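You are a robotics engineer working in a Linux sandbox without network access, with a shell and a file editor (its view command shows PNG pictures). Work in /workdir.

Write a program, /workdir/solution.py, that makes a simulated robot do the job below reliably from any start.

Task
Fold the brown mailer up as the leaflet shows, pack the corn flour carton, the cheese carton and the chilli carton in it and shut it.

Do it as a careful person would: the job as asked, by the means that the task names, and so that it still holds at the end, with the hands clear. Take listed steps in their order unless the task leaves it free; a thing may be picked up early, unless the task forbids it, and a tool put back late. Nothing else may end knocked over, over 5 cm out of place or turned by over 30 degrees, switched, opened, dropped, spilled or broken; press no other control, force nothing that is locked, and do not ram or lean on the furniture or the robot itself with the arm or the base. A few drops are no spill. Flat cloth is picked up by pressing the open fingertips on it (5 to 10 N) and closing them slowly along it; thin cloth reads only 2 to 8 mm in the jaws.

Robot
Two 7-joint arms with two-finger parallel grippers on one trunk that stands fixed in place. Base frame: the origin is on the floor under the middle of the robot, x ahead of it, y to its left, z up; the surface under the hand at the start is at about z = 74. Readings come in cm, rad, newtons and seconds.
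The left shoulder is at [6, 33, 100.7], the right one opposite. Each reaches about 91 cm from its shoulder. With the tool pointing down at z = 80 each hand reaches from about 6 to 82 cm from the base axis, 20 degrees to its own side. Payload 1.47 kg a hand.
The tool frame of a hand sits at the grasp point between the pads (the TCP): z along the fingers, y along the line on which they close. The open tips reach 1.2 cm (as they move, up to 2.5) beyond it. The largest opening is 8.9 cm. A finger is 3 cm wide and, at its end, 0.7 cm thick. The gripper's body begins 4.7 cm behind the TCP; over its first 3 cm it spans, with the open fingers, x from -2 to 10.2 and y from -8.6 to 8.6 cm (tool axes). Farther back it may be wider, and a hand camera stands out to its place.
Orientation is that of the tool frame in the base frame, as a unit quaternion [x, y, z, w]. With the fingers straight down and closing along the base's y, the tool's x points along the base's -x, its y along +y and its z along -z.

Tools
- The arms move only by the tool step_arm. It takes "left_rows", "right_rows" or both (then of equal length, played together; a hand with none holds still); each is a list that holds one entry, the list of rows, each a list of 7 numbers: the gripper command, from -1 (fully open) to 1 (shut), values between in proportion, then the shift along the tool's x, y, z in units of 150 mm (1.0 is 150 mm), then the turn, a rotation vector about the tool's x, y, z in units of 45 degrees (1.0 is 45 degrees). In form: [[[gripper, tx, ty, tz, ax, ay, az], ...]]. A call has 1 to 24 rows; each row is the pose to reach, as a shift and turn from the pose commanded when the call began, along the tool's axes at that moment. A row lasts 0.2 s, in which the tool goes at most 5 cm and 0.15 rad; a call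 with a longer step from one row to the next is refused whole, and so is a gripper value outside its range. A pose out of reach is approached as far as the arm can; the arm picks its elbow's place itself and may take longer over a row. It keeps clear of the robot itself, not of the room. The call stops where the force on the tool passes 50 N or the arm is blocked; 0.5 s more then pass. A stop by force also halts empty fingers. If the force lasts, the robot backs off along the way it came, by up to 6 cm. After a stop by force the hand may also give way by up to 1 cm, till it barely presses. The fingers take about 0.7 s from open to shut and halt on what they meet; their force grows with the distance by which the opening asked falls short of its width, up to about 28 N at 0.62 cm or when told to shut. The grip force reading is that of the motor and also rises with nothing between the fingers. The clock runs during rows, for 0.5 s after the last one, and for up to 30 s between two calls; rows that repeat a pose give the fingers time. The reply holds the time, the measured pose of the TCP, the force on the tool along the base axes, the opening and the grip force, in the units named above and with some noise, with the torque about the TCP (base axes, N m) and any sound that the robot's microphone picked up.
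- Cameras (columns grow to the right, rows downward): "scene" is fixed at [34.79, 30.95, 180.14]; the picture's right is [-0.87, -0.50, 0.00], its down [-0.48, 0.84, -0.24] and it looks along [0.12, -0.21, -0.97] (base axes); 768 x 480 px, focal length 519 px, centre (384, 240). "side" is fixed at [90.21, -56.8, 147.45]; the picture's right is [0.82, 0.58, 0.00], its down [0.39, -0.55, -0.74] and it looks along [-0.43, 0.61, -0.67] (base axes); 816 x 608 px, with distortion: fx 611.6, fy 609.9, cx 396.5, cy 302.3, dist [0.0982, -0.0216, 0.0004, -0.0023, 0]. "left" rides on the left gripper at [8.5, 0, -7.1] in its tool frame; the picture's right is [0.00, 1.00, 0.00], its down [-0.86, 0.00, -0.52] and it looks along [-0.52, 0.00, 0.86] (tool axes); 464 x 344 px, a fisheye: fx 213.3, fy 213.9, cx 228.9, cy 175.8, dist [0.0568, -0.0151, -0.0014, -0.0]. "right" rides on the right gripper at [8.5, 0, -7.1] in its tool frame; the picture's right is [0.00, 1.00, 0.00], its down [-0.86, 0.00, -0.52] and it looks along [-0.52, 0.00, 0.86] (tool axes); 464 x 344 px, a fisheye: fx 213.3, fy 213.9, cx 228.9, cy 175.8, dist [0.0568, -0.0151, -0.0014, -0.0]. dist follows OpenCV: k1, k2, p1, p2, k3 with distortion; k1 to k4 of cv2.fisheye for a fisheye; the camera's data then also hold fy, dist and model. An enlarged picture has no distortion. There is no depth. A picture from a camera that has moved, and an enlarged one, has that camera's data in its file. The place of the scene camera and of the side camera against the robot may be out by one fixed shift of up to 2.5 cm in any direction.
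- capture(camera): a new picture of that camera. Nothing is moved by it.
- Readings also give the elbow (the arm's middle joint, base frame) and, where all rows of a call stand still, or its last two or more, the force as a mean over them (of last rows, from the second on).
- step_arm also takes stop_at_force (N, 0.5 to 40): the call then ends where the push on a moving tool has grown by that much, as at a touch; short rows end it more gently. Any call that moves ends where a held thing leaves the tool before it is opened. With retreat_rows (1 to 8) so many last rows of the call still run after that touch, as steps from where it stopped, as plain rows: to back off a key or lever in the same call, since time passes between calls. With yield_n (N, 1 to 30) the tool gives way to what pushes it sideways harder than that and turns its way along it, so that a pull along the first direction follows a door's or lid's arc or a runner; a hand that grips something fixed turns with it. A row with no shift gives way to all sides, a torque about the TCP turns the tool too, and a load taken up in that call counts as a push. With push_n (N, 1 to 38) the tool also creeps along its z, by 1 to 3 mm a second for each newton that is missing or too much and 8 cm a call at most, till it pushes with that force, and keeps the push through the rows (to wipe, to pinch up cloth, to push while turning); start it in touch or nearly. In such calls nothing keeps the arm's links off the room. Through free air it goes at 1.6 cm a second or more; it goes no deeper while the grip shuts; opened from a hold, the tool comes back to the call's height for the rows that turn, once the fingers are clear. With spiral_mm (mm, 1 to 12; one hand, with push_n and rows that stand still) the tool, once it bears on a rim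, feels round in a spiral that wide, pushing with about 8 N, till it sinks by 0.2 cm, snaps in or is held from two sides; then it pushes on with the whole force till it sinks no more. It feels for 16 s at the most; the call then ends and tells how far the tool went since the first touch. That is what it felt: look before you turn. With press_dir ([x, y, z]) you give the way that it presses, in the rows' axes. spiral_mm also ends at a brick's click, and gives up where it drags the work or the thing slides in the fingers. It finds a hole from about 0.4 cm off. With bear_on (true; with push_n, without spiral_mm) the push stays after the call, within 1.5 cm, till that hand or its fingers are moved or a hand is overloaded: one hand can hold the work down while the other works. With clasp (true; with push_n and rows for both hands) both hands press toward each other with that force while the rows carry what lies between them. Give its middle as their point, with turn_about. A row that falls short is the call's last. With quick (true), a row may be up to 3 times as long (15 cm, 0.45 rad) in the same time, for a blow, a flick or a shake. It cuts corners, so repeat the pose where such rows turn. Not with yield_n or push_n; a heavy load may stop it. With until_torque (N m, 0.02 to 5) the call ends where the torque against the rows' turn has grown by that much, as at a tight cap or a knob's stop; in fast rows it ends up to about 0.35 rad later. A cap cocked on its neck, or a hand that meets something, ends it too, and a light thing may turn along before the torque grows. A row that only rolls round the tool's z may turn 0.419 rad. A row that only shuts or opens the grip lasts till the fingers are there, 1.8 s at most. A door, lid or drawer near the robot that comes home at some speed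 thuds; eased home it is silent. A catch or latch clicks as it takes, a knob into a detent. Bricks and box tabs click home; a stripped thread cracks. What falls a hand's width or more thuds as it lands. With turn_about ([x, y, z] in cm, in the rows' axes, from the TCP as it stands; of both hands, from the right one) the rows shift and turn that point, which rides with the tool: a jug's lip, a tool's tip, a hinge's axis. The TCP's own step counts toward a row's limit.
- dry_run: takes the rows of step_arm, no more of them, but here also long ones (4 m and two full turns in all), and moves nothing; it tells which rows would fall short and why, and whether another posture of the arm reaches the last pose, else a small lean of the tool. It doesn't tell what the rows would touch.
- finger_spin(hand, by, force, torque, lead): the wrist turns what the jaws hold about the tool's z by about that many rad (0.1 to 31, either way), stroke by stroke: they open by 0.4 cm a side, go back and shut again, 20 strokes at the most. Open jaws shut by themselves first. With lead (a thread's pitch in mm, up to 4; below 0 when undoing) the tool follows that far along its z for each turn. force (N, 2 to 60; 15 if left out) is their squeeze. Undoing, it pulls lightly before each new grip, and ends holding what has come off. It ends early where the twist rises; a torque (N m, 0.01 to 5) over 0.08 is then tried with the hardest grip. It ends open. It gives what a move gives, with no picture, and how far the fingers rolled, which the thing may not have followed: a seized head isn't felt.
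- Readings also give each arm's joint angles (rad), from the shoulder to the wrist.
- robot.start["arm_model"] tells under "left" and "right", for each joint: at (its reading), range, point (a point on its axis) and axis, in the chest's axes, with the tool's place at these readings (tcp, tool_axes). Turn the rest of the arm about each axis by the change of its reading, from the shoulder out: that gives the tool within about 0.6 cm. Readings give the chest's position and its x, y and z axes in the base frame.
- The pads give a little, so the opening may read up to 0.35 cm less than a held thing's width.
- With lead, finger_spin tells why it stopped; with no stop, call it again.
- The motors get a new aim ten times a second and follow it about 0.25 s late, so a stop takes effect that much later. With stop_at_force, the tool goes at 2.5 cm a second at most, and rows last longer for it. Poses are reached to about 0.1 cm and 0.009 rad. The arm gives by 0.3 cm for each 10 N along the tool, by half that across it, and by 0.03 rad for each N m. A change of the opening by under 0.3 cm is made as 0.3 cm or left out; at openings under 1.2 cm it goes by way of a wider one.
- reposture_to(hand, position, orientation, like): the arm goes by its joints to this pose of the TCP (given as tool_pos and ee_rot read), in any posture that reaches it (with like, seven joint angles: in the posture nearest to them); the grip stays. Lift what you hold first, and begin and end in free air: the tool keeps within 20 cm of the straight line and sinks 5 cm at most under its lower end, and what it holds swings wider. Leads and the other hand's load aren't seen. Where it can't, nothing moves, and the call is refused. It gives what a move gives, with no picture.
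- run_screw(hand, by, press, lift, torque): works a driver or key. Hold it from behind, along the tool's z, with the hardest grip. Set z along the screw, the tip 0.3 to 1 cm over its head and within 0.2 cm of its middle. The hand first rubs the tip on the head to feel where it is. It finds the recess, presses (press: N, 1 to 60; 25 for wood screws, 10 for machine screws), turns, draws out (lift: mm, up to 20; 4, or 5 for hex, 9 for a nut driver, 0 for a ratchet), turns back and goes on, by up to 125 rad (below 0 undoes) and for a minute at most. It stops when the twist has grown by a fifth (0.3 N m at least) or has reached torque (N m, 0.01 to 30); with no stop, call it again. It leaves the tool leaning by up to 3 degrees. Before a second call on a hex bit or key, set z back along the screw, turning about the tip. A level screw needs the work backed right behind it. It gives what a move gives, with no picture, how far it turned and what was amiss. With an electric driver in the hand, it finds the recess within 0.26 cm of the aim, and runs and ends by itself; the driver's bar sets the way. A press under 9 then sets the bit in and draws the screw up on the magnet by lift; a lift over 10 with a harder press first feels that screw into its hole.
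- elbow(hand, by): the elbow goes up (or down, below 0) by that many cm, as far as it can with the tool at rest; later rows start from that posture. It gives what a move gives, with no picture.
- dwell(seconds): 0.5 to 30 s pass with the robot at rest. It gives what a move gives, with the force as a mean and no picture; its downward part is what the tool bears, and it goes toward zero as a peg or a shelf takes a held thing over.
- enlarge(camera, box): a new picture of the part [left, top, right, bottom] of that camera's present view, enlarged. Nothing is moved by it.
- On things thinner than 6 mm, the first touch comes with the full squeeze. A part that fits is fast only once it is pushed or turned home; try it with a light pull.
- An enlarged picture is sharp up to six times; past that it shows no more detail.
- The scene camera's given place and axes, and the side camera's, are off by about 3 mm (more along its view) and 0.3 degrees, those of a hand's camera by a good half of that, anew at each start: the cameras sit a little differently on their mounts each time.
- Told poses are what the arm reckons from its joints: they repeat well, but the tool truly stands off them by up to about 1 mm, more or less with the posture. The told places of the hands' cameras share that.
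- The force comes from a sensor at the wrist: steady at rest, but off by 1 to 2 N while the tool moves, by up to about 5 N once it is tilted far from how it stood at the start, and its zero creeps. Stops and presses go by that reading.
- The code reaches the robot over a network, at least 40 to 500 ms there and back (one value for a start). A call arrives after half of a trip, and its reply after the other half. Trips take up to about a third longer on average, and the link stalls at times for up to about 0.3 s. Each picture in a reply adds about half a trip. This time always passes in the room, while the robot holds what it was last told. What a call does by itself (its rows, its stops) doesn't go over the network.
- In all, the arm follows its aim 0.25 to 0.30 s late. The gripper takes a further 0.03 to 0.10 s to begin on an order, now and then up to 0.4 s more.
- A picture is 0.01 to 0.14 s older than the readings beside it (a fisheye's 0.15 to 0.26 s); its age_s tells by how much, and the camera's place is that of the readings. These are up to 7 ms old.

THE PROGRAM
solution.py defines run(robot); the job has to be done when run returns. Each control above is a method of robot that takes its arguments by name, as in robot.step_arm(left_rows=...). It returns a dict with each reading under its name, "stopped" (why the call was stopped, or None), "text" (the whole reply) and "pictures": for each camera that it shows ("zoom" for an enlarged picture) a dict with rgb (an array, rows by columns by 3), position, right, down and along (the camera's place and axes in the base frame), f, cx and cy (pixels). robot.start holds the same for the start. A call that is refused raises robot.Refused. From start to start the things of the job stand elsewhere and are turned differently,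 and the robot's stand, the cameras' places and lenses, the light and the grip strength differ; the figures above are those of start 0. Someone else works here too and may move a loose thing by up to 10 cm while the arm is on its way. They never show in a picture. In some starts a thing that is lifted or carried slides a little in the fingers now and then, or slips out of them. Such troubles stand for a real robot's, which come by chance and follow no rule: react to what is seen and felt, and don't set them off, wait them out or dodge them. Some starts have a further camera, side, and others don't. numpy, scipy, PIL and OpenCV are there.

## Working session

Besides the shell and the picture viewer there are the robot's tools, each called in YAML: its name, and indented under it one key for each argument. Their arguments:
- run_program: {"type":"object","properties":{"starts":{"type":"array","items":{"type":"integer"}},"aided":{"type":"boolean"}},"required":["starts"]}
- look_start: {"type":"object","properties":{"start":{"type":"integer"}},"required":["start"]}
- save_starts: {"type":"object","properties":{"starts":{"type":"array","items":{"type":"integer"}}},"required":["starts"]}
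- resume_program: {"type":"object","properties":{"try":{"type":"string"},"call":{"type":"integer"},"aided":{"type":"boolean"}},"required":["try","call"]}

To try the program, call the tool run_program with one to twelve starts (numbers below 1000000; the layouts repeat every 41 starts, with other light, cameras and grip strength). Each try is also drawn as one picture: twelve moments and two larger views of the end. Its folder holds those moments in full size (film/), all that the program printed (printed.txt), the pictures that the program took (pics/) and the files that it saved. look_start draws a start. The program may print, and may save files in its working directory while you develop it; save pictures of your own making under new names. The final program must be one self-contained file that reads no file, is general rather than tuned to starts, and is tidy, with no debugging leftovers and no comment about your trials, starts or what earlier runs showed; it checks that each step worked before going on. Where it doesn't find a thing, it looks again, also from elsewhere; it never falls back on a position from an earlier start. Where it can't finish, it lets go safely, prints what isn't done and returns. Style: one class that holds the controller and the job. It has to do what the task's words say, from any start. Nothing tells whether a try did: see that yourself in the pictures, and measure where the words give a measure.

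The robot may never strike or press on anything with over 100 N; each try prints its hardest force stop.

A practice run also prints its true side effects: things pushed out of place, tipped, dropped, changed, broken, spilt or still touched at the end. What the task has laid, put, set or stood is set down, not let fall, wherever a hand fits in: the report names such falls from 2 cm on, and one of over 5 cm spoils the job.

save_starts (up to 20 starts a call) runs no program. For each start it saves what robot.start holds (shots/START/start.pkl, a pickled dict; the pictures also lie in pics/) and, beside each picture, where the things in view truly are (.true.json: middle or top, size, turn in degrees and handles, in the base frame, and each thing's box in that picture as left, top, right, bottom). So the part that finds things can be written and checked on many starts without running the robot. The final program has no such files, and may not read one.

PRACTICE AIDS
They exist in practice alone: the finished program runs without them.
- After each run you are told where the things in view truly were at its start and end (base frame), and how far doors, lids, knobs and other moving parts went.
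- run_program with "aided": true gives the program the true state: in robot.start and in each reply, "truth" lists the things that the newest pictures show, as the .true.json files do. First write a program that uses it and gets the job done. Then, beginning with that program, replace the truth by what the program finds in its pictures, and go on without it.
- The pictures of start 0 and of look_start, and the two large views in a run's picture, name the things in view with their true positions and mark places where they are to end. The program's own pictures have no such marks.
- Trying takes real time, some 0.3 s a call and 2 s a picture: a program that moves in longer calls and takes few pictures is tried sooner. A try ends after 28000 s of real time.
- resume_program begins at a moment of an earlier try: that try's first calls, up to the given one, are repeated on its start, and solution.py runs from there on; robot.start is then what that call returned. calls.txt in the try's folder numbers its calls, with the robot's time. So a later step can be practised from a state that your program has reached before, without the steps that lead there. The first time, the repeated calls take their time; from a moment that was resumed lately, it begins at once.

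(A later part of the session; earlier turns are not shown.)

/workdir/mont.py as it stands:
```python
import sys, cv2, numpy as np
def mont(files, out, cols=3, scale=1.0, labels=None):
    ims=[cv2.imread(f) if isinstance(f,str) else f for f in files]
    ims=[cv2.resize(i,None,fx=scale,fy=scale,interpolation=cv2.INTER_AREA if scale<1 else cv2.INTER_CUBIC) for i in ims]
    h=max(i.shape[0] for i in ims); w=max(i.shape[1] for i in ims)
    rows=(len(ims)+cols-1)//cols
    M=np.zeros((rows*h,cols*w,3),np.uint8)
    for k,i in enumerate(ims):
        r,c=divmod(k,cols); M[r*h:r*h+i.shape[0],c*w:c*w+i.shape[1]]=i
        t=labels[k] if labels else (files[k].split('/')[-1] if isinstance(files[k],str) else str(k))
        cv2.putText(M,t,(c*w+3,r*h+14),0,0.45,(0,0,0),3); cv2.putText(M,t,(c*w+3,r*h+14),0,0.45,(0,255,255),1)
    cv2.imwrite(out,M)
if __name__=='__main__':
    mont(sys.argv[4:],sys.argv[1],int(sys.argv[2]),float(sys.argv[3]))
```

```bash
cd /workdir; cat src/c_vision.py; cat b.py; cat dev.py
```

```text
    # ---------------------------------------------------------------- shapes

    @staticmethod
    def dense(corners):
        """An outline with a point about every centimetre."""
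        corners = np.asarray(corners, float)
        return np.concatenate([np.linspace(a, b, max(1, round(np.linalg.norm(b - a))), endpoint=False)
                               for a, b in zip(corners, np.roll(corners, -1, 0))])

    @staticmethod
    def grid(xs, ys, z):
        return np.stack(np.meshgrid(xs, ys, [z], indexing='ij'), -1)[:, :, 0]

    def cut_blank(self):
        panels = {}
        for name, (parent, crease, axis, half) in self.MIDDLE_PANELS.items():
            panels[name] = (parent, crease, axis, half + [(-x, y) for x, y in half[::-1]])
        for hand, side in self.SIDE.items():
            for name, (parent, crease, outline) in self.SIDE_PANELS.items():
                parent = parent if parent in self.MIDDLE_PANELS else f'{hand} {parent}'
                panels[f'{hand} {name}'] = (parent, (side * crease, 0), -side * Y, [(side * x, y) for x, y in outline])
        return {name: (parent, vec(*crease, 0), axis, self.dense([(x, y, 0) for x, y in outline]))
                for name, (parent, crease, axis, outline) in panels.items()}

    def mailer_faces(self, angles):
        """For each panel, the outlines of its two faces in the mailer's frame."""
        frames, faces = {None: (np.eye(3), self.HALF_CARD * Z)}, {}
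        for name, (parent, crease, axis, outline) in self.panels.items():
            turn, shift = frames[parent]
            own = turn @ rot(axis, angles[name])
            frames[name] = own, shift + (turn - own) @ crease
            faces[name] = np.stack([(outline + k * self.HALF_CARD * Z) @ own.T + frames[name][1] for k in (-1, 1)])
        return faces

    def carton_faces(self, name):
        length, width, height = self.CARTONS[name]
        foot = vec((1, 1, 0), (-1, 1, 0), (-1, -1, 0), (1, -1, 0)) * (length / 2, width / 2, 0)
        sides = [[a, b, b + height * Z, a + height * Z] for a, b in zip(foot, np.roll(foot, 1, 0))]
        return {k: np.stack([self.dense(corners)] * 2) for k, corners in enumerate([foot + height * Z] + sides)}

    def placed(self, points, pose):
        return points @ rot(Z, pose[2]).T + (pose[0], pose[1], self.table)

    # ---------------------------------------------------------------- seeing

    def view(self, hand):
        """A new picture from the hand's camera, with each pixel's hue and colour strength."""
        view = dict(self.robot.capture(camera=hand)['pictures'][hand])
        rgb = cv2.GaussianBlur(view['rgb'].astype(np.float32), (0, 0), 0.7)
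        log = np.log(rgb + 6)
        chroma = log[..., :2] - log[..., 1:]
        view['lit'] = rgb.max(2) > 42
        view['lit'][int(0.88 * len(rgb)):] = False
        if hand not in self.grey:
            grey = vec(-0.03, 0.04)
            for radius in (0.18, 0.12, 0.08, 0.06):
                grey = np.median(chroma[view['lit'] & (np.linalg.norm(chroma - grey, axis=2) < radius)], 0)
            self.grey[hand] = grey
        a, b = np.moveaxis(chroma - self.grey[hand], 2, 0)
        view['hue'], view['strength'] = np.degrees(np.arctan2(b, a)), np.hypot(a, b)
        return view

    def tint(self, view, colour):
        """How much of the colour each pixel has, from 0 to 1."""
        hue, spread, low, high = self.COLOURS[colour]
        near = np.clip((spread + 3 - abs(wrap(view['hue'] - hue))) / 6, 0, 1)
        return np.float32(near * np.clip((view['strength'] - low) / (high - low), 0, 1) * view['lit'])

    @staticmethod
    def project(view, points):
        rays = (points - view['position']) @ np.column_stack([view['right'], view['down'], view['along']])
        radius = np.hypot(rays[..., 0], rays[..., 1]) + 1e-9
        angle = np.minimum(np.arctan2(radius, rays[..., 2]), 1.6)
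        scale = angle * np.polyval([*view['dist'][::-1], 1], angle * angle) / radius
        return rays[..., :2] * scale[..., None] * (view['f'], view['fy']) + (view['cx'], view['cy'])

    @staticmethod
    def sample(image, pixels):
        flat = np.float32(pixels).reshape(-1, pixels.shape[-2], 2)
        return cv2.remap(np.float32(image), flat, None, cv2.INTER_LINEAR).reshape(pixels.shape[:-1])

    def silhouette(self, view, faces, pose):
        mask = np.zeros(view['lit'].shape, np.uint8)
        for face in faces.values():
            for outline in self.project(view, self.placed(face, pose)):
                cv2.fillPoly(mask, [np.int32(outline * 8)], 1, shift=3)
        return mask

    def search(self, faces, colour, views, guess, spans, steps):
        """The pose within spans of the guess at which the shape best covers the colour."""
        rims = [face.mean(0) for face in faces.values()]
        inner = np.concatenate([rim.mean(0) + k * (rim - rim.mean(0)) for rim in rims for k in (0.5, 0.85)])
        plan = np.zeros((160, 160), np.uint8)
        for rim in rims:
            cv2.fillPoly(plan, [np.int32(rim[:, :2] * 2 + 80.5)], 1)
        ring = np.argwhere(cv2.dilate(plan, np.ones((13, 13))) > cv2.dilate(plan, np.ones((7, 7))))
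        outer = np.column_stack([(ring[:, ::-1] - 80) / 2, np.zeros(len(ring))])
        inner, outer = (points[np.linspace(0, len(points) - 1, 70).astype(int)] for points in (inner, outer))
        xs, ys, yaws = (at + np.arange(-span, span + 1e-6, step) for at, span, step in zip(guess, spans, steps))
        shifts = self.grid(xs, ys, 0).reshape(-1, 1, 3)
        scores = np.zeros((len(yaws), len(shifts)))
        for view in views:
            hidden = self.sample(self.silhouette(view, faces, guess), self.project(view, self.placed(outer, guess)))
            weights = np.concatenate([np.ones(len(inner)), hidden - 1]) / len(inner)
            tint = self.tint(view, colour)
            for k, yaw in enumerate(yaws):
                points = self.placed(np.concatenate([inner, outer]), (0, 0, yaw)) + shifts
                scores[k] += self.sample(tint, self.project(view, points)) @ weights
        k, at = np.unravel_index(scores.argmax(), scores.shape)
        return vec(*shifts[at, 0, :2], yaws[k]), scores.max()

    def match_rim(self, view, tint, faces, pose, reach):
        """Points of the shape's silhouette: their indices, normals, offsets to the seen rim and its clarity."""
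        mask = self.silhouette(view, faces, pose)
        outlines = [self.project(view, self.placed(face, pose)) for face in faces.values()]
        pixels = np.concatenate(outlines, 1)
        along = np.concatenate([np.roll(o[0], -1, 0) - np.roll(o[0], 1, 0) for o in outlines])
        normals = along[:, ::-1] * (1, -1) / (np.linalg.norm(along, axis=1, keepdims=True) + 1e-9)
        normals = np.concatenate([normals, -normals])
        index = np.tile(np.arange(len(along)), 2)
        layer = (pixels[:, index] * normals).sum(2).argmax(0)
        pixels = pixels[layer, index]
        covered = self.sample(mask, pixels[:, None] + normals[:, None] * vec(-3, 2, 5)[:, None])
        steps = np.arange(-reach - 4, reach + 5)
        lines = pixels[:, None] + normals[:, None] * steps[:, None]
        lit = self.sample(view['lit'], lines)
        keep = (covered[:, 0] > 0.5) & (covered[:, 1:].max(1) < 0.2) & (lit[:, reach + 1:reach + 8].min(1) > 0.9)
        if not keep.any():
            return np.zeros(0, int), np.zeros(0, int), np.zeros((0, 2)), np.zeros(0), np.zeros(0)
        drop = cv2.filter2D(self.sample(tint, lines[keep]), -1, vec(1, 1, 1, 0, -1, -1, -1)[None] / 3)
        drop *= cv2.erode(lit[keep], np.ones((1, 7)))
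        best = 4 + (drop * np.exp(-0.3 * (steps / reach) ** 2))[:, 4:-4].argmax(1)
        before, clarity, after = (drop[np.arange(len(best)), best + k] for k in (-1, 0, 1))
        offset = steps[best] + np.clip((after - before) / (2 * (2 * clarity - before - after) + 1e-6), -1, 1)
        return layer[keep], index[keep], normals[keep], offset, clarity

    def fit(self, build, start, doubt, colour, views, reaches=(14, 9, 6, 4, 3)):
        """Fits a shape's silhouette to the pictures.

        The first three values are its pose and build() makes its faces from the others. Returns the
        values and the share of the silhouette in view that lies on a rim of the colour.
        """
        def points(values):
            return self.placed(np.concatenate(list(build(values[3:]).values()), 1), values)

        values, doubt = np.array(start, float), np.asarray(doubt, float)
        tints = [self.tint(view, colour) for view in views]
        for reach in reaches:
            trials = np.stack([points(values + 0.1 * step) for step in [0 * values, *np.eye(len(values))]])
            slopes, offsets, clear = [], [], []
            for view, tint in zip(views, tints):
                layer, index, normals, offset, clarity = self.match_rim(view, tint, build(values[3:]), values, reach)
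                across = (self.project(view, trials[:, layer, index]) * normals).sum(2)
                slopes.append((across[1:] - across[0]).T / 0.1)
                offsets.append(offset)
                clear.append(clarity > 0.35)
            slopes, offsets, clear = (np.concatenate(part) for part in (slopes, offsets, clear))
            change = np.zeros(len(values))
            for _ in range(6):
                weights = clear / (1 + ((offsets - slopes @ change) / max(1, reach / 3)) ** 2)
                normal = slopes.T @ (slopes * weights[:, None]) / 4 + np.diag(doubt ** -2)
                change = np.linalg.solve(normal, slopes.T @ (offsets * weights) / 4 + (start - values) / doubt ** 2)
            values += change
        on_rim = clear & (abs(offsets - slopes @ change) < 2)
        return values, on_rim.sum() / max(len(on_rim), 20)

    def find_edge(self, views):
        """How far ahead the table begins."""
        xs = np.arange(14, 56, 0.25)
        grid = self.grid(xs, np.arange(-44, 45, 2.0), self.table)
        rise = np.zeros(len(xs) - 8)
        for view in views:
            pixels = self.project(view, grid)
            top = self.sample(np.maximum(view['lit'] & (view['strength'] < 0.13), self.tint(view, 'card')), pixels)
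            seen = self.sample(view['lit'], pixels) > 0.9
            rise += ((top[8:] - top[:-8]) * seen[8:] * seen[:-8]).sum(1)
        return xs[4 + np.convolve(rise, np.ones(7), 'same').argmax()]

#!/usr/bin/env python3
"""b.py final | b.py [from=TRY:STEP] [last=N] [v=a,b] [film=a,b] [snap=1,2] [cams=side,scene] [extra=file]"""
import sys, pickle, base64, glob, ast
src = ''.join(open(f'/workdir/src/{n}.py').read() for n in ('a_head', 'b_motion', 'c_vision', 'd_job'))
if sys.argv[1:] == ['final']: src += open('/workdir/src/z_run.py').read()
else:
    o = dict(a.split('=') for a in sys.argv[1:]); call, first, state = 0, 0, ''
    if 'from' in o:
        t, k = o['from'].split(':'); d = glob.glob(f'/workdir/runs/{t}*')[0]; first = int(k)
        call, st = pickle.load(open(f'{d}/state{k}.pkl', 'rb')); state = base64.b64encode(pickle.dumps(st)).decode(); print('resume', d.split('/')[-1], call)
    L = lambda k, d='': [x for x in o.get(k, d).split(',') if x]
    src += f"CALL={call}; FIRST={first}; LAST={o.get('last')}; STATE={state!r}; VERBOSE={L('v')}; FILM={L('film')}; SNAP={[int(x) for x in L('snap')]}; CAMS={L('cams','side')}\n" + open('/workdir/dev.py').read()
    if 'extra' in o: src += open(o['extra']).read()
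ast.parse(src); open('/workdir/solution.py', 'w').write(src)
import pickle, base64, sys, traceback, time
np.set_printoptions(precision=1, suppress=True, linewidth=200)
_LOG = open('log.txt', 'w', buffering=1)
_print = print
def print(*a): _print(*a, file=_LOG)
def _ab(n): return ''.join(w[0] for w in n.split()).upper()
def corner(s, hand):
    m = s.robot.start['arm_model'][hand] if 'arm_model' in s.robot.start else None
    if m is None: return abs(s.reading[hand + '_elbow'][1]) + 6
    q = s.reading[hand + '_joint angles']; R = np.eye(3); t = np.zeros(3)
    for k in range(4):
        p = np.array(m['point'][k]); r = Rotation.from_rotvec(np.array(m['axis'][k]) * (q[k] - m['at'][k])).as_matrix(); t = t + R @ (p - r @ p); R = R @ r
    return abs((R @ (np.array(m['point'][4]) + 34.25 * np.array(m['axis'][4]) * np.sign(np.dot(np.subtract(m['point'][3], m['point'][4]), m['axis'][4]))) + t)[1])
class Spy:
    def __init__(s, robot, base): s.r = robot; s.n = base; s.T = {}; s.start = robot.start; s.Refused = robot.Refused; s.fresh = {}; s.t = 0
    def __getattr__(s, k):
        f = getattr(s.r, k)
        def call(**kw):
            r = f(**kw); s.n += 1; s.t = r.get('time_s', s.t)
            if k == 'capture':
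                for t in r.get('truth') or []:
                    n = t['name'].replace('brown mailer ', ''); s.T[n] = s.fresh[n] = t
            return r
        return call
class Dev(MailerPacker):
    STATE = ('pose', 'angles', 'loose', 'edge', 'cartons', 'grey', 'jaws', 'table', 'picked_at')
    def truth(s):
        f = s.robot.fresh; s.robot.fresh = {}; m = s.robot.T.get('brown mailer')
        if not m: return ''
        return f"M{m['centre'][0]},{m['centre'][1]},{m['yaw']:.0f}" + (f" tilt{m['tilt']}" if m['tilt'] else '') + ' ' + ' '.join(f"{_ab(n)}={t['now']:.0f}" for n, t in sorted(f.items()) if 'now' in t and abs(t['now']) > 2.4)
    def snap(s, tag):
        s.robot.fresh = {}
        for c in CAMS:
            if c in s.robot.start['pictures'] or c == 'scene': s.robot.capture(camera=c)
        print(f'  [{tag} #{s.robot.n}]', s.truth())
    def play(s, ways, *a, **o):
        fr = sys._getframe(1)
        while fr.f_code.co_name in ('move', 'shift', 'set_jaws', 'stand_by', 'press', 'settle', 'wrapped'): fr = fr.f_back
        who = f'{fr.f_code.co_name}:{fr.f_lineno}'; step = s.robot.step_arm; notes = []
        def logged(**kw):
            r = step(**kw)
            notes.extend(l[:90] for l in r['text'].split('\n') if not l.startswith(('left_', 'right_', 'chest', 'time_s', 'left joints', 'right joints', 'stopped', 'stops so far', 'hardest press')))
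            if r['stopped'] and 'changed by' not in r['stopped']: notes.append('HELD-LEFT' if 'held thing' in r['stopped'] else r['stopped'][8:110])
            return r
        s.robot.step_arm = logged
        goal = {h: p[-1] for h, p in s.interpolate(ways, 20).items()}
        try: return super().play(ways, *a, **o)
        finally:
            del s.robot.step_arm
            for h, (p, R, w) in goal.items():
                Rm = Rotation.from_quat(s.reading[h + '_ee_rot']).as_matrix(); d = np.linalg.norm(p - s.TIP * R[:, 2] - s.reading[h + '_tool_pos']); an = math.degrees(Rotation.from_matrix(R.T @ Rm).magnitude())
                if 'push_n' not in o and 'stop_at_force' not in o and (d > (1.7 if fr.f_code.co_name in ('let_up', 'lock_side', 'start_front_crease', 'slide_aside') else .9) or an > 4): notes.append(f'SHORT {h} {d:.1f}cm {an:.0f}deg j{np.array(s.reading[h + "_joint angles"])}')
            if s.pose is not None:
                line = f"   #{s.robot.n} {who} " + ' '.join(f"{h[0]}:{s.at(h)} F{s.force(h)} w{s.width(h)}" for h in s.HANDS if h in ways or np.linalg.norm(s.force(h)) > 3)
                far = {h: corner(s, h) for h in ways}
                if far.get('left', 0) > 62: notes.append(f"ELBOW {far['left']:.0f}")
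                _FULL.write(line + ' ' + str(notes or '') + ' | ' + ' '.join(f"{h[0]}{far[h]:.0f}{np.array(s.reading[h + '_joint angles'])}" for h in ways) + '\n')
                if notes or fr.f_code.co_name in VERBOSE: print(line, notes or '')
            elif notes: print(who, notes)
            if fr.f_code.co_name in FILM: s.snap(who)
    def fit(s, *a, **k):
        r = super().fit(*a, **k); s.last = r; return r
    def locate(s, *hands, **k):
        s.robot.fresh = {}; before = dict(pose=s.pose.copy(), angles=dict(s.angles), loose=dict(s.loose), grey=s.grey)
        try: return super().locate(*hands, **k)
        finally:
            m = s.robot.T.get('brown mailer'); e = ''
            if m: e = f"err {s.pose[0] - m['centre'][0]:.1f},{s.pose[1] - m['centre'][1]:.1f},{wrap(s.pose[2] - m['yaw']):.0f}"
            pickle.dump(dict(before, truth=dict(s.robot.fresh), views=[{k: v[k] for k in v if k not in ('lit', 'hue', 'strength')} for v in s.views], hands=hands), open(f'loc{s.robot.n:04d}.pkl', 'wb'))
            print(f"  loc#{s.robot.n} {e or s.pose} sh{s.last[1]:.2f}", ' '.join(f'{_ab(n)}~{s.angles[n]:.0f}' for n in s.loose), '|', s.truth())
    def shows_instead(s, angles):
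        found = []
        for view in s.views:
            feared, hoped = (s.silhouette(view, s.mailer_faces({**s.angles, **change}), s.pose) for change in (angles, {}))
            found.extend(s.tint(view, 'card')[(cv2.erode(feared, np.ones((3, 3))) > cv2.dilate(hoped, np.ones((7, 7)))) & view['lit']])
        r = super().shows_instead(angles); print(f'     instead {_ab(list(angles)[0])} n={len(found)} m={np.mean(found or [0]):.2f}', r); return r
    def untwist(s, hand):
        j = np.array(s.reading[hand + '_joint angles']); r = super().untwist(hand)
        if r: print('  UNTWIST', hand, j, np.array(s.reading[hand + '_joint angles']))
        return r
    def reposture(s, hand, *a):
        j = np.array(s.reading[hand + '_joint angles']); n = s.robot.n; super().reposture(hand, *a)
        _FULL.write(f"   #{s.robot.n} REPOSTURE {hand} {j} -> {np.array(s.reading[hand + '_joint angles'])}\n")
        if s.robot.n == n: print('  REPOSTURE REFUSED', hand, j)
    def find_in_box(s, hand, name):
        x = super().find_in_box(hand, name); t = s.robot.T.get(name + ' carton'); m = s.robot.T['brown mailer'] if t else None
        q = t and rot(Z, -m['yaw']) @ (np.array(t['centre']) - m['centre'])
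        print(f"  inbox {name[:4]} {x if x is None else round(x * s.SIDE[hand], 1)}", f"true({q[0]:.1f},{q[1]:.1f},z{t['centre'][2]},{wrap(t['yaw'] - m['yaw'] - 90, 180):.0f})" if t else '')
        return x
    def find_carton(s, name, *a, **k):
        ok = super().find_carton(name, *a, **k); t = s.robot.T.get(name + ' carton'); q = s.cartons.get(name)
        bad = t and q is not None and (np.hypot(q[0] - t['centre'][0], q[1] - t['centre'][1]) > .7 or abs(wrap(q[2] - t['yaw'], 180)) > 5)
        if not ok or bad or 'carton' in VERBOSE or sys._getframe(1).f_code.co_name == 'find_in_box': print('  carton', name, ok, q, t and (t['centre'], t['yaw']))
        return ok
def run(robot):
    global _FULL
    _FULL = open('full.txt', 'w', buffering=1)
    s = Dev(Spy(robot, CALL)); t0 = time.time()
    if STATE: s.__dict__.update(pickle.loads(base64.b64decode(STATE)))
    for k, (name, step) in list(enumerate(s.steps()))[FIRST:LAST]:
        pickle.dump((s.robot.n, {n: s.__dict__[n] for n in s.STATE if n in s.__dict__}), open(f'state{k}.pkl', 'wb'))
        print(f'{k} {name} #{s.robot.n} t={s.robot.t:.0f} real={time.time() - t0:.0f}')
        try: step()
        except Exception as e:
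            print('FAILED', repr(e)[:300], '' if isinstance(e, RuntimeError) else traceback.format_exc()); s.snap('fail'); s.let_go(); return
        if k == 0: print('  edge', s.edge, s.pose, s.cartons)
        if k in SNAP: s.snap('end')
    print(f'DONE #{s.robot.n} t={s.robot.t:.0f} real={time.time() - t0:.0f}')
```

```bash
cd /workdir; sed -n '/^8 /,$p' runs/057_start13/log.txt | cut -c1-220 | head -70; grep -n "start_roll\|raise_side" runs/057_start13/full.txt | cut -c1-170
```

```text
8 raising the side walls #195 t=397 real=557
  loc#208 err 0.1,-0.3,-0 sh0.96 L~-0 B~66 LO~44 | M46.0,-3.1,-91 BW=64 FW=75 LFE=89 LOW=43 RBE=80 RFE=86
     instead LO n=2398 m=0.00 False
  loc#212 err 0.1,-0.3,-0 sh0.98 L~-1 B~66 F~71 | M46.0,-3.1,-91 LBE=85 LFE=89 LOW=43 RBE=80 RFE=86
  loc#215 err -0.3,-0.1,0 sh0.96 L~-0 B~64 | M46.3,-2.9,-91 BW=64 FW=74 LBE=85 LFE=89 LOW=42 RBE=80 RFE=86
  loc#223 err -0.3,-0.2,0 sh0.95 L~0 B~63 RO~44 | M46.3,-2.8,-91 BW=63 FW=74 LBE=85 LFE=88 LOW=42 RBE=81 RFE=86 ROW=42
     instead RO n=2540 m=0.00 False
9 rolling the right side wall #223 t=464 real=718
   #233 lock_side:968 l:[10.6  0.2  2.6] F[ 0.6 -1.2 10.4] w6.08 r:[9.5 0.  1.2] F[-1.8  0.3  0.7] w2.96 
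   #234 lock_side:970 l:[10.6  0.2  2.6] F[-0.4 -0.7  9. ] w6.08 r:[9.9 0.3 1.9] F[-1.7 -0.3 -0.5] w2.24 
   #235 lock_side:971 l:[10.6  0.2  2.6] F[-3.  -1.  10.3] w6.08 r:[10.5  0.3  1.9] F[-5.3  0.1  0.2] w0.92 
   #236 lock_side:972 l:[10.6  0.2  2.6] F[-2.9 -0.6 10.1] w6.08 r:[10.5  0.3  1.9] F[-2.  -0.1  0.7] w1.36 
   #237 lock_side:973 l:[10.6  0.2  2.6] F[-2.4  0.   9.7] w6.08 r:[10.1  0.1  1.5] F[-0.  -3.8 10.3] w1.33 
   #238 lock_side:973 l:[10.6  0.2  2.6] F[-1.6 -1.3 11.3] w6.08 r:[10.1  0.1  1.5] F[-0.4 -3.1  9.6] w1.33 
   #239 lock_side:974 l:[10.6  0.2  2.6] F[-2.  -0.4  9.8] w6.08 r:[10.1  0.   1.4] F[ 5.1 -7.1 26.1] w1.33 
   #240 lock_side:975 l:[10.6  0.2  2.6] F[-1.7 -0.8 11.1] w6.08 r:[10.2  0.1  1.4] F[ 2.8 -4.8 25.8] w0.96 
   #241 lock_side:976 l:[10.6  0.2  2.6] F[-2.  -0.5 10.1] w6.08 r:[10.1  0.1  1.4] F[ 3.4 -5.1 25. ] w1.04 
   #242 lock_side:977 l:[10.6  0.2  2.6] F[-1.6 -0.7 10.4] w6.08 r:[10.1  0.1  1.4] F[-0.3 -0.   1.1] w2.52 
   #243 lock_side:970 l:[10.6  0.2  2.6] F[-1.7 -0.5 10.2] w6.08 r:[9.9 0.3 1.9] F[ 4.8 -2.  15.3] w2.24 
   #244 lock_side:971 l:[10.6  0.2  2.6] F[-2.4 -0.7 10. ] w6.08 r:[10.5  0.3  1.9] F[-4.8 -0.2 10.2] w0.92 
   #245 lock_side:972 l:[10.6  0.2  2.6] F[-2.  -1.2 10.8] w6.08 r:[10.5  0.3  1.9] F[-0.7 -1.6  1.7] w1.36 
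   #246 lock_side:973 l:[10.6  0.2  2.6] F[-2.  -1.  10.5] w6.08 r:[10.2  0.3  1.6] F[ 1.5 -2.4  9.8] w1.33 
   #247 lock_side:973 l:[10.6  0.2  2.6] F[-2.2 -1.1  9.9] w6.08 r:[10.2  0.3  1.6] F[ 1.4 -2.2  9.9] w1.33 
   #248 lock_side:974 l:[10.6  0.2  2.6] F[-1.8 -0.4 10.1] w6.08 r:[10.1  0.3  1.5] F[ 5.8 -6.  28. ] w1.33 
   #249 lock_side:975 l:[10.6  0.2  2.6] F[-1.4 -0.9 10.6] w6.08 r:[10.2  0.3  1.5] F[ 2.6 -5.9 27.7] w0.92 
   #250 lock_side:976 l:[10.6  0.2  2.6] F[-1.4 -1.  10.7] w6.08 r:[10.1  0.3  1.3] F[ 2.7 -5.5 29.3] w1.12 ['heard: click, click']
   #251 lock_side:977 l:[10.6  0.2  2.6] F[-1.  -1.6 11.2] w6.08 r:[10.1  0.3  1.3] F[-0.3 -0.1  0.5] w2.52 
   #252 lock_side:980 l:[10.6  0.2  2.6] F[-1.  -1.4 10.8] w6.08 r:[10.2 -0.3  3.3] F[-0.4 -0.   0. ] w2.52 
   #253 lock_side:981 l:[10.6  0.2  2.6] F[-1.  -1.6 11.7] w6.08 r:[10.5 -2.  10. ] F[-0.3  0.1  0.5] w2.52 
   #254 lock_side:982 l:[10.6  0.2  2.6] F[-0.8 -1.4 10.7] w6.08 r:[26. -3. 22.] F[-0.9 -0.   0. ] w0.0 
  loc#256 err -0.1,0.1,0 sh0.87 L~-4 | M46.4,-2.7,-91 BW=87 FW=91 LBE=79 LFE=87 LOW=28 RIW=90 RWT=90
     instead RO n=570 m=0.00 False
   #258 first_side:994 l:[10.1 -0.2 11.6] F[ 0.5  0.1 -0.6] w5.6 ['HELD-LEFT']
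10 rolling the left side wall #260 t=584 real=953
  loc#261 err -0.2,-0.0,-1 sh0.91 L~-5 | M46.4,-2.5,-91 LBE=79 LFE=86 LOW=27 RFE=90 RIW=90 ROW=90 RWT=89
  loc#264 err 0.1,-0.5,0 sh0.76 L~-6 | M46.2,-2.5,-91 BW=87 FW=90 LFE=86 RBE=90 RFE=90 RIW=90 ROW=90 RWT=89
   #265 start_roll:953 l:[22.4  0.5  5.5] F[16.   0.2  6.7] w0.0 r:[ 5.4 -6.6  3. ] F[11.6 -3.2  4.3] w0.33 ['SHORT left 1.2cm 1deg j[ 1.8 -0.8 -1.8  2.5  0.   0.5 -2.7]']
   #266 start_roll:954 l:[10.5 -0.7 11.2] F[ 1.2 -0.   1. ] w0.0 ['SHORT left 1.1cm 2deg j[ 1.9 -1.  -1.7  2.5 -0.3  0.5 -2.7]']
   #269 lock_side:968 l:[ 9.5 -0.   1.2] F[14.6 -3.6 24.4] w4.72 r:[ 5.4 -6.6  3. ] F[ 7.2 -2.4  2.8] w0.33 
   #270 lock_side:970 l:[9.9 0.3 1.9] F[18.7 11.7 24.9] w3.52 r:[ 5.4 -6.6  3. ] F[ 9.4 -4.5  4.3] w0.33 ['SHORT left 1.9cm 1deg j[ 2.6 -0.5 -2.   2.4 -1.5  0.6 -1.4]']
   #271 lock_side:971 l:[10.5  0.3  1.9] F[11.  11.7 21.9] w3.48 r:[ 5.4 -6.6  3. ] F[ 9.8 -5.2  5.6] w0.33 
   #272 lock_side:972 l:[10.5  0.3  1.9] F[11.4 11.  22.8] w3.48 r:[ 5.4 -6.6  3. ] F[ 9.5 -4.4  4.5] w0.33 
   #273 lock_side:973 l:[11.   1.1  2.9] F[10.7  8.3 11.1] w3.35 r:[ 5.4 -6.6  3. ] F[ 9.5 -5.6  5.4] w0.33 
   #274 lock_side:974 l:[11.   1.1  2.9] F[14.8  4.2 25.6] w3.41 r:[ 5.4 -6.6  3. ] F[ 9.6 -5.2  4.5] w0.33 
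   #275 lock_side:975 l:[10.9  1.1  2.9] F[15.   4.2 25.5] w3.45 r:[ 5.4 -6.6  3. ] F[ 8.9 -4.9  4.2] w0.33 
   #276 lock_side:976 l:[10.9  1.1  2.9] F[13.9  4.  27. ] w3.45 r:[ 5.4 -6.6  3. ] F[ 7.5 -4.5  1.8] w0.33 
   #277 lock_side:977 l:[10.9  1.1  2.9] F[14.3  3.8 27.4] w3.45 r:[ 5.4 -6.6  3. ] F[ 7.4 -4.3  2. ] w0.33 
   #278 lock_side:970 l:[10.6  1.2  3. ] F[5.3 0.3 4.8] w3.45 r:[ 5.4 -6.6  3. ] F[4.3 0.2 1.1] w0.29 ['in row 3 (left hand): the force on the tool passed its limit at 53 N (the readings are from after the ']
FAILED RuntimeError('stopped in row 3 (left hand): the force on the tool passed its limit at 53 N (the readings are from after the stop); the commanded pose is now the measured one') 
  [fail #280] M45.9,-3.1,-91 FW=91 LBE=90 LFE=90 LIW=104 LOW=90 LWT=76 RBE=90 RFE=90 RIW=90 ROW=90 RWT=89
149:   #200 raise_side:925 l:[28.  -0.   1.5] F[0.1 0.1 0. ] w0.0  | l61[ 1.7 -0.9 -2.   2.4 -0.1  0.6 -2.7]
150:   #201 raise_side:926 r:[ 6.2 -7.4  3.6] F[-0.5 -0.   0.2] w0.29  | r37[ 2.1 -0.4 -1.7  2.9  0.1 -0.2 -1.3]
151:   #202 raise_side:927 l:[22.3  0.   1.5] F[3.2 0.4 0.1] w0.0  | l58[ 1.9 -0.9 -2.   2.5 -0.1  0.5 -2.6]
152:   #203 raise_side:928 r:[ 5.7 -7.4  2.9] F[0.1 0.  0.4] w0.29  | r30[ 2.3 -0.2 -1.8  2.8  0.2 -0.1 -1.3]
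153:   #204 raise_side:929 l:[10.   0.  11.2] F[ 1.3 -0.2  0.4] w0.0  | l55[ 2.  -0.9 -1.7  2.4 -0.4  0.4 -2.7]
154:   #205 raise_side:930 l:[27.  0. 14.] F[ 0.8 -0.2  0.1] w0.0  | l61[ 1.5 -0.9 -1.6  2.4 -0.2  0.8 -2.5]
155:   #206 raise_side:931 l:[26. -3. 22.] F[ 0.3 -0.2  0.1] w0.0  | l48[ 1.4 -0.6 -1.   2.3 -0.5  1.3 -2.5]
159:   #211 raise_sides:945 r:[26. -3. 22.] F[-0.5  0.2  0.4] w0.0  | r52[ 1.2 -0.7 -0.9  2.3 -0.5  1.3 -2.5]
162:   #216 raise_side:925 r:[28.   0.   1.5] F[-0.5  0.3  0.4] w0.0  | r65[ 1.5 -1.  -1.9  2.4 -0.4  0.7 -2.6]
163:   #217 raise_side:926 l:[ 6.1 -7.   3.6] F[ 0.3 -0.1 -0.1] w0.29  | l19[ 1.6  0.2 -0.9  2.5  1.8  0.3 -2.5]
164:   #218 raise_side:927 r:[22.3 -0.   1.5] F[-0.1  0.2  0.3] w0.0  | r64[ 1.6 -1.  -1.9  2.4 -0.4  0.6 -2.5]
165:   #219 raise_side:928 l:[ 5.7 -7.   2.9] F[ 1.  -0.6 -0.2] w0.29  | l16[ 1.7  0.2 -0.8  2.5  1.5  0.2 -2.2]
166:   #220 raise_side:929 r:[10.  -0.  11.2] F[0.9 1.  0.5] w0.0  | r60[ 1.7 -1.  -1.6  2.5 -0.5  0.5 -2.7]
167:   #221 raise_side:930 r:[27.  0. 14.] F[-0.3 -0.   0.2] w0.0  | r64[ 1.3 -1.  -1.5  2.4 -0.3  1.  -2.5]
168:   #222 raise_side:931 r:[26. -3. 22.] F[-0.4  0.2  0. ] w0.0  | r52[ 1.3 -0.7 -0.9  2.3 -0.6  1.3 -2.5]
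169:   #224 start_roll:953 r:[21.3  0.   5.3] F[-0.4  0.2  0.5] w0.0  | r63[ 1.6 -1.  -1.8  2.5 -0.3  0.6 -2.5]
170:   #225 start_roll:954 r:[11.4  0.  11.2] F[0.2 0.2 0. ] w0.0  | r61[ 1.7 -1.1 -1.6  2.5 -0.5  0.6 -2.7]
171:   #226 start_roll:955 r:[8.6 0.  7.2] F[0.5 0.2 3.5] w5.95  | r59[ 1.9 -1.  -1.8  2.5 -0.5  0.4 -2.7]
205:   #265 start_roll:953 l:[22.4  0.5  5.5] F[16.   0.2  6.7] w0.0 r:[ 5.4 -6.6  3. ] F[11.6 -3.2  4.3] w0.33 ['SHORT left 1.2cm 1deg j[ 1.8 -0.8 -1.8  2.5  0.   0.5 -2
206:   #266 start_roll:954 l:[10.5 -0.7 11.2] F[ 1.2 -0.   1. ] w0.0 ['SHORT left 1.1cm 2deg j[ 1.9 -1.  -1.7  2.5 -0.3  0.5 -2.7]'] | l56[ 1.9 -1.  -1.7  2.5 -0.3  0.5 -
207:   #267 start_roll:955 l:[8.6 0.  7.2] F[ 0.8 -0.1  4.3] w6.12  | l53[ 2.1 -1.  -1.8  2.4 -0.4  0.3 -2.7]
```

```bash
cd /workdir; for s in 1 3 5; do echo == $s; sed -n '/^8 /,/^11 /p' runs/057_start$s/log.txt | grep -v lock_side | cut -c1-200; grep "start_roll" runs/057_start$s/full.txt | cut -c1-120; done
```

```text
== 1
8 raising the side walls #170 t=406 real=528
  loc#182 err -0.1,0.2,0 sh0.92 L~-2 B~67 LO~44 | M44.1,-3.4,-87 BW=66 FW=75 LFE=91 RBE=82 RFE=88
     instead LO n=2666 m=0.01 False
  loc#186 err -0.1,0.2,0 sh0.97 L~-3 B~68 F~74 | M44.1,-3.4,-87 LBE=85 LFE=91 LOW=43 RBE=82 RFE=88
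  loc#189 err -0.3,-0.1,1 sh0.92 L~-2 B~67 | M44.1,-3.3,-87 BW=66 FW=75 LBE=85 LFE=91 LOW=43 RBE=82 RFE=88
  loc#197 err -0.2,0.0,1 sh0.94 L~-2 B~66 RO~45 | M44.0,-3.4,-87 BW=65 FW=75 LBE=85 LFE=91 LOW=43 RFE=88
     instead RO n=2737 m=0.00 False
9 rolling the right side wall #197 t=483 real=705
  loc#221 err -0.1,0.1,1 sh0.87 L~-5 | M44.2,-3.2,-87 BW=89 FW=91 LBE=88 LFE=91 LOW=42 L=-6 RIW=92
     instead RO n=560 m=0.00 False
   #223 first_side:994 l:[10.1  0.  13.9] F[ 0.2  0.5 -0.5] w5.45 ['HELD-LEFT']
10 rolling the left side wall #225 t=584 real=896
  loc#226 err -0.1,0.1,-0 sh0.97 L~-1 | M44.4,-3.0,-87 LBE=85 LFE=88 LOW=42 RFE=90 RIW=92 ROW=90 RWT=88
  loc#229 err 0.0,0.4,0 sh0.87 L~1 | M44.3,-3.0,-87 BW=89 FW=90 LFE=88 RBE=90 RFE=90 RIW=92 ROW=90 RWT=88
  loc#248 err 0.0,0.3,-0 sh0.91 L~1 | M44.3,-3.0,-87 BW=89 FW=90 LFE=90 LIW=87 RBE=90 RFE=90 RIW=92 ROW=90 RWT=88
     instead LO n=583 m=0.00 False
11 packing the corn flour #251 t=648 real=1049
   #198 start_roll:953 r:[21.3 -0.   5.3] F[0.2 0.3 0.3] w0.0  | r63[ 1.6 -1.  -1.8  2.4 -0.3  0.7 -2.5]
   #199 start_roll:954 r:[11.4  0.  11.2] F[0.8 0.1 0. ] w0.0  | r62[ 1.7 -1.1 -1.6  2.5 -0.5  0.7 -2.7]
   #200 start_roll:955 r:[8.6 0.  7.2] F[0.9 0.5 3. ] w6.08  | r61[ 1.8 -1.1 -1.8  2.5 -0.6  0.5 -2.7]
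   #230 start_roll:953 l:[21.3  0.   5.3] F[ 0.3  1.7 -0.2] w0.0  | l58[ 1.6 -0.8 -1.8  2.6 -0.1  0.4 -2.6]
   #231 start_roll:954 l:[11.4 -0.  11.2] F[ 0.9  1.6 -0.6] w0.0  | l56[ 1.8 -0.9 -1.6  2.6 -0.3  0.3 -2.7]
   #232 start_roll:955 l:[ 8.6 -0.   7.2] F[0.  1.1 2.3] w6.01  | l53[ 2.  -0.9 -1.8  2.6 -0.3  0.2 -2.7]
== 3
8 raising the side walls #136 t=283 real=401
  loc#148 err -0.1,-0.2,0 sh0.90 L~-0 B~65 LO~43 | M46.2,-3.5,-90 BW=64 FW=75 LFE=88 LOW=42 RBE=80 RFE=86
     instead LO n=2415 m=0.01 False
  loc#152 err -0.0,-0.2,1 sh0.95 L~-0 B~65 F~69 | M46.2,-3.5,-90 LBE=83 LFE=88 LOW=42 RBE=80 RFE=86
  loc#155 err -0.1,-0.1,0 sh0.87 L~0 B~64 | M46.2,-3.5,-90 BW=63 FW=74 LBE=83 LFE=88 LOW=42 RBE=80 RFE=86
  loc#163 err -0.2,-0.1,-0 sh0.92 L~0 B~63 RO~43 | M46.2,-3.4,-89 BW=63 FW=75 LBE=83 LFE=88 LOW=42 RFE=86 ROW=42
     instead RO n=2409 m=0.01 False
9 rolling the right side wall #163 t=347 real=544
  loc#187 err -0.2,0.1,0 sh0.91 L~-6 | M46.4,-3.3,-89 BW=87 FW=91 LBE=81 LFE=87 LOW=32 L=-3 RIW=91
     instead RO n=570 m=0.00 False
   #189 first_side:994 l:[10.2  0.1 13.1] F[ 0.3 -1.   1. ] w5.53 ['HELD-LEFT']
10 rolling the left side wall #191 t=447 real=730
  loc#192 err -0.0,0.0,0 sh0.95 L~-6 | M46.4,-3.1,-89 LBE=81 LFE=86 LOW=31 RFE=90 RIW=91 ROW=90 RWT=88
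  loc#195 err -0.2,-0.3,0 sh0.70 L~-9 | M46.5,-3.1,-89 BW=87 FW=90 LFE=86 RBE=90 RFE=90 RIW=91 ROW=90 RWT=88
  loc#214 err -0.2,-0.4,0 sh0.91 L~-5 | M46.5,-3.2,-89 BW=89 FW=90 LFE=90 LIW=87 RBE=90 RFE=90 RIW=91 ROW=90 RWT=88
     instead LO n=580 m=0.00 False
11 packing the corn flour #217 t=498 real=854
   #164 start_roll:953 r:[21.3  0.   5.3] F[-0.2 -1.   1.1] w0.0  | r63[ 1.6 -1.  -1.8  2.4 -0.3  0.7 -2.5]
   #165 start_roll:954 r:[11.4  0.  11.2] F[ 0.4 -0.8  0.9] w0.0  | r61[ 1.7 -1.1 -1.6  2.5 -0.5  0.6 -2.8]
   #166 start_roll:955 l:[ 5.8 -7.   2.9] F[ 1.9 -1.5  1.9] w0.32 r:[8.6 0.  7.2] F[ 0.2 -1.2  3.6] w6.05  | r59[ 1.9 -1
   #196 start_roll:953 l:[21.3 -0.   5.3] F[ 5.9 -1.   5.9] w0.0 r:[ 5.6 -6.4  3. ] F[ 6.5 -2.   2.4] w0.32  | l57[ 1.8 
   #197 start_roll:954 l:[11.4 -0.  11.2] F[ 0.8 -0.7  1.9] w0.0  | l55[ 1.9 -0.9 -1.7  2.5 -0.3  0.4 -2.7]
   #198 start_roll:955 l:[ 8.6 -0.   7.2] F[ 1.8 -0.3  2.5] w6.05  | l52[ 2.1 -0.9 -1.8  2.5 -0.3  0.3 -2.7]
== 5
8 raising the side walls #117 t=265 real=384
  loc#131 err -0.3,0.3,1 sh0.92 L~-2 B~66 LO~44 | M51.4,-3.2,-89 BW=65 FW=75 LFE=86 LOW=42 RBE=82 RFE=89
     instead LO n=2566 m=0.01 False
  loc#136 err -0.3,0.3,1 sh0.98 L~-3 B~67 F~74 | M51.4,-3.2,-89 LBE=81 LFE=86 LOW=42 RBE=82 RFE=89
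  loc#139 err -0.1,0.2,0 sh0.89 L~-0 B~66 | M51.2,-3.1,-88 BW=64 FW=75 LBE=81 LFE=86 LOW=42 RBE=82 RFE=89
  loc#148 err -0.1,0.3,-0 sh0.90 L~1 B~64 RO~45 | M51.1,-3.2,-88 BW=64 FW=75 LBE=81 LFE=86 LOW=42 RFE=90 ROW=43
     instead RO n=2742 m=0.02 False
9 rolling the right side wall #148 t=336 real=528
  loc#172 err -0.2,0.4,0 sh0.83 L~-8 | M51.4,-3.0,-87 BW=87 FW=91 LBE=82 LFE=87 LOW=34 L=-4 RIW=86
     instead RO n=609 m=0.00 False
   #174 first_side:994 l:[10.2  0.2 13.9] F[-0.3 -0.   0. ] w5.51 ['HELD-LEFT']
10 rolling the left side wall #176 t=440 real=715
  loc#177 err -0.2,0.3,1 sh0.94 L~-7 | M51.5,-2.8,-88 LBE=82 LFE=86 LOW=34 RFE=90 RIW=86 ROW=90 RWT=93
  loc#180 err -0.3,0.4,1 sh0.80 L~-4 | M51.2,-2.8,-87 BW=87 FW=90 LFE=86 RBE=90 RFE=90 RIW=86 ROW=90 RWT=93
  loc#199 err -0.2,0.2,1 sh0.97 L~-1 | M51.2,-2.8,-87 BW=89 FW=90 LFE=90 LIW=86 RBE=90 RFE=90 RIW=86 ROW=90 RWT=93
     instead LO n=588 m=0.00 False
11 packing the corn flour #203 t=495 real=846
   #149 start_roll:953 l:[ 5.9 -7.   2.9] F[-0.3 -0.4  3. ] w0.26 r:[21.3  0.   5.3] F[ 1.1 -1.6  1.1] w0.0  | r64[ 1.7 
   #150 start_roll:954 l:[ 5.9 -7.   2.9] F[-0.1 -0.3  3. ] w0.26 r:[11.4  0.  11.2] F[ 1.7 -1.7  1.3] w0.0  | r62[ 1.9 
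   #151 start_roll:955 l:[ 5.9 -7.   2.9] F[ 0.5 -0.8  3.6] w0.26 r:[8.6 0.  7.2] F[ 1.8 -1.9  3.9] w6.04  | r60[ 2.  -1
   #181 start_roll:953 l:[21.3  0.   5.3] F[ 0.3  0.2 -0.4] w0.0  | l56[ 1.9 -0.8 -1.9  2.4  0.1  0.5 -2.7]
   #182 start_roll:954 l:[11.4  0.  11.2] F[ 0.7 -0.2  0. ] w0.0  | l55[ 2.  -0.9 -1.7  2.4 -0.3  0.4 -2.7]
   #183 start_roll:955 l:[8.6 0.  7.2] F[0.3 0.1 2.4] w6.04  | l53[ 2.2 -1.  -1.9  2.4 -0.4  0.3 -2.7]
```

```bash
cd /workdir; sed -n 203,212p runs/057_start13/full.txt | cut -c1-260; echo; grep -n "lock_side:968\|start_roll:955" runs/057_start{1,3,5}/full.txt | cut -c1-260; sed -n 264,272p runs/057_start13/calls.txt | cut -c1-200; ls runs/057_start13/film runs/057_start13/pics | tail -30
```

```text
   #262 pinch_front:892 r:[ 6.  -6.4  3. ] F[-0.5  0.2  0.2] w6.04  | r23[ 1.4  0.1 -0.8  2.5  0.9  0.5 -1.8]
   #263 pinch_front:893 r:[ 6.  -6.4  3. ] F[-0.5 -0.3  0.7] w0.29  | r23[ 1.4  0.1 -0.8  2.5  0.9  0.5 -1.8]
   #265 start_roll:953 l:[22.4  0.5  5.5] F[16.   0.2  6.7] w0.0 r:[ 5.4 -6.6  3. ] F[11.6 -3.2  4.3] w0.33 ['SHORT left 1.2cm 1deg j[ 1.8 -0.8 -1.8  2.5  0.   0.5 -2.7]'] | l57[ 1.8 -0.8 -1.8  2.5  0.   0.5 -2.7]
   #266 start_roll:954 l:[10.5 -0.7 11.2] F[ 1.2 -0.   1. ] w0.0 ['SHORT left 1.1cm 2deg j[ 1.9 -1.  -1.7  2.5 -0.3  0.5 -2.7]'] | l56[ 1.9 -1.  -1.7  2.5 -0.3  0.5 -2.7]
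   #267 start_roll:955 l:[8.6 0.  7.2] F[ 0.8 -0.1  4.3] w6.12  | l53[ 2.1 -1.  -1.8  2.4 -0.4  0.3 -2.7]
   #269 lock_side:968 l:[ 9.5 -0.   1.2] F[14.6 -3.6 24.4] w4.72 r:[ 5.4 -6.6  3. ] F[ 7.2 -2.4  2.8] w0.33  | l43[ 2.5 -0.8 -1.9  2.2 -1.   0.8 -2. ]
   #270 lock_side:970 l:[9.9 0.3 1.9] F[18.7 11.7 24.9] w3.52 r:[ 5.4 -6.6  3. ] F[ 9.4 -4.5  4.3] w0.33 ['SHORT left 1.9cm 1deg j[ 2.6 -0.5 -2.   2.4 -1.5  0.6 -1.4]'] | l36[ 2.6 -0.5 -2.   2.4 -1.5  0.6 -1.4]
   #271 lock_side:971 l:[10.5  0.3  1.9] F[11.  11.7 21.9] w3.48 r:[ 5.4 -6.6  3. ] F[ 9.8 -5.2  5.6] w0.33  | l36[ 2.6 -0.5 -2.   2.4 -1.5  0.6 -1.4]
   #272 lock_side:972 l:[10.5  0.3  1.9] F[11.4 11.  22.8] w3.48 r:[ 5.4 -6.6  3. ] F[ 9.5 -4.4  4.5] w0.33  | l36[ 2.6 -0.5 -2.   2.4 -1.5  0.6 -1.4]
   #273 lock_side:973 l:[11.   1.1  2.9] F[10.7  8.3 11.1] w3.35 r:[ 5.4 -6.6  3. ] F[ 9.5 -5.6  5.4] w0.33  | l36[ 2.6 -0.5 -2.   2.4 -1.5  0.6 -1.4]

runs/057_start1/full.txt:158:   #200 start_roll:955 r:[8.6 0.  7.2] F[0.9 0.5 3. ] w6.08  | r61[ 1.8 -1.1 -1.8  2.5 -0.6  0.5 -2.7]
runs/057_start1/full.txt:164:   #207 lock_side:968 l:[10.5  0.4  4.9] F[ 0.9 -1.2 12.5] w5.84 r:[ 9.5 -0.   1.2] F[-1.3 -0.1  0.8] w2.95  | r46[ 2.3 -0.8 -1.9  2.3 -1.   0.8 -2.1]
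runs/057_start1/full.txt:185:   #232 start_roll:955 l:[ 8.6 -0.   7.2] F[0.  1.1 2.3] w6.01  | l53[ 2.  -0.9 -1.8  2.6 -0.3  0.2 -2.7]
runs/057_start1/full.txt:186:   #234 lock_side:968 l:[ 9.5 -0.   1.2] F[-2.5  0.4  1.2] w3.04  | l45[ 2.4 -0.9 -1.8  2.3 -1.1  0.9 -1.8]
runs/057_start3/full.txt:132:   #166 start_roll:955 l:[ 5.8 -7.   2.9] F[ 1.9 -1.5  1.9] w0.32 r:[8.6 0.  7.2] F[ 0.2 -1.2  3.6] w6.05  | r59[ 1.9 -1.  -1.8  2.5 -0.5  0.5 -2.8]
runs/057_start3/full.txt:138:   #173 lock_side:968 l:[10.5  0.2  4.3] F[ 0.1 -1.7  9.9] w5.88 r:[9.5 0.  1.2] F[-2.1 -0.1  0.4] w3.01  | r47[ 2.3 -0.8 -1.9  2.3 -1.   0.8 -2.1]
runs/057_start3/full.txt:159:   #198 start_roll:955 l:[ 8.6 -0.   7.2] F[ 1.8 -0.3  2.5] w6.05  | l52[ 2.1 -0.9 -1.8  2.5 -0.3  0.3 -2.7]
runs/057_start3/full.txt:160:   #200 lock_side:968 l:[ 9.5 -0.   1.2] F[ 2.5 -0.9  4.3] w3.08 r:[ 5.6 -6.4  3. ] F[ 3.4 -1.4  1. ] w0.28  | l43[ 2.5 -0.9 -1.9  2.2 -1.   0.8 -1.9]
runs/057_start5/full.txt:123:   #151 start_roll:955 l:[ 5.9 -7.   2.9] F[ 0.5 -0.8  3.6] w0.26 r:[8.6 0.  7.2] F[ 1.8 -1.9  3.9] w6.04  | r60[ 2.  -1.2 -1.8  2.2 -0.7  0.6 -2.6]
runs/057_start5/full.txt:129:   #158 lock_side:968 l:[10.5  0.4  5. ] F[-0.2  0.7 10.1] w5.78 r:[ 9.5 -0.   1.2] F[-1.4 -1.2  2.3] w2.97  | r45[ 2.4 -0.8 -2.   2.1 -0.9  0.8 -2.2]
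runs/057_start5/full.txt:150:   #183 start_roll:955 l:[8.6 0.  7.2] F[0.3 0.1 2.4] w6.04  | l53[ 2.2 -1.  -1.9  2.4 -0.4  0.3 -2.7]
runs/057_start5/full.txt:151:   #185 lock_side:968 l:[ 9.5 -0.   1.2] F[-2.3 -0.8  2.5] w2.97  | l43[ 2.6 -0.9 -2.   2.1 -1.   0.9 -1.9]
264 592.4 s capture
265 595.6 s step_arm
266 598.2 s step_arm
267 600.2 s step_arm
268 601.5 s elbow
269 604.3 s step_arm
270 605.9 s step_arm
271 607.4 s step_arm
272 613.4 s step_arm
207_right.json
207_right.png
214_right.json
214_right.png
215_right.json
215_right.png
220_left.json
220_left.png
227_left.json
227_left.png
233_left.json
233_left.png
248_left.json
248_left.png
252_left.json
252_left.png
255_right.json
255_right.png
264_right.json
264_right.png
300_right.json
300_right.png
305_right.json
305_right.png
309_left.json
309_left.png
325_scene.json
325_scene.png
326_side.json
326_side.png
```

```bash
cd /workdir; python3 mont.py /tmp/m.png 2 1 runs/057_start13/pics/326_side.png runs/057_start13/pics/325_scene.png; ls runs/057_start13/film
```

```text
00_0s.png
01_26s.png
02_52s.png
03_90s.png
04_118s.png
05_151s.png
06_188s.png
07_238s.png
08_302s.png
09_426s.png
10_560s.png
11_665s.png
```

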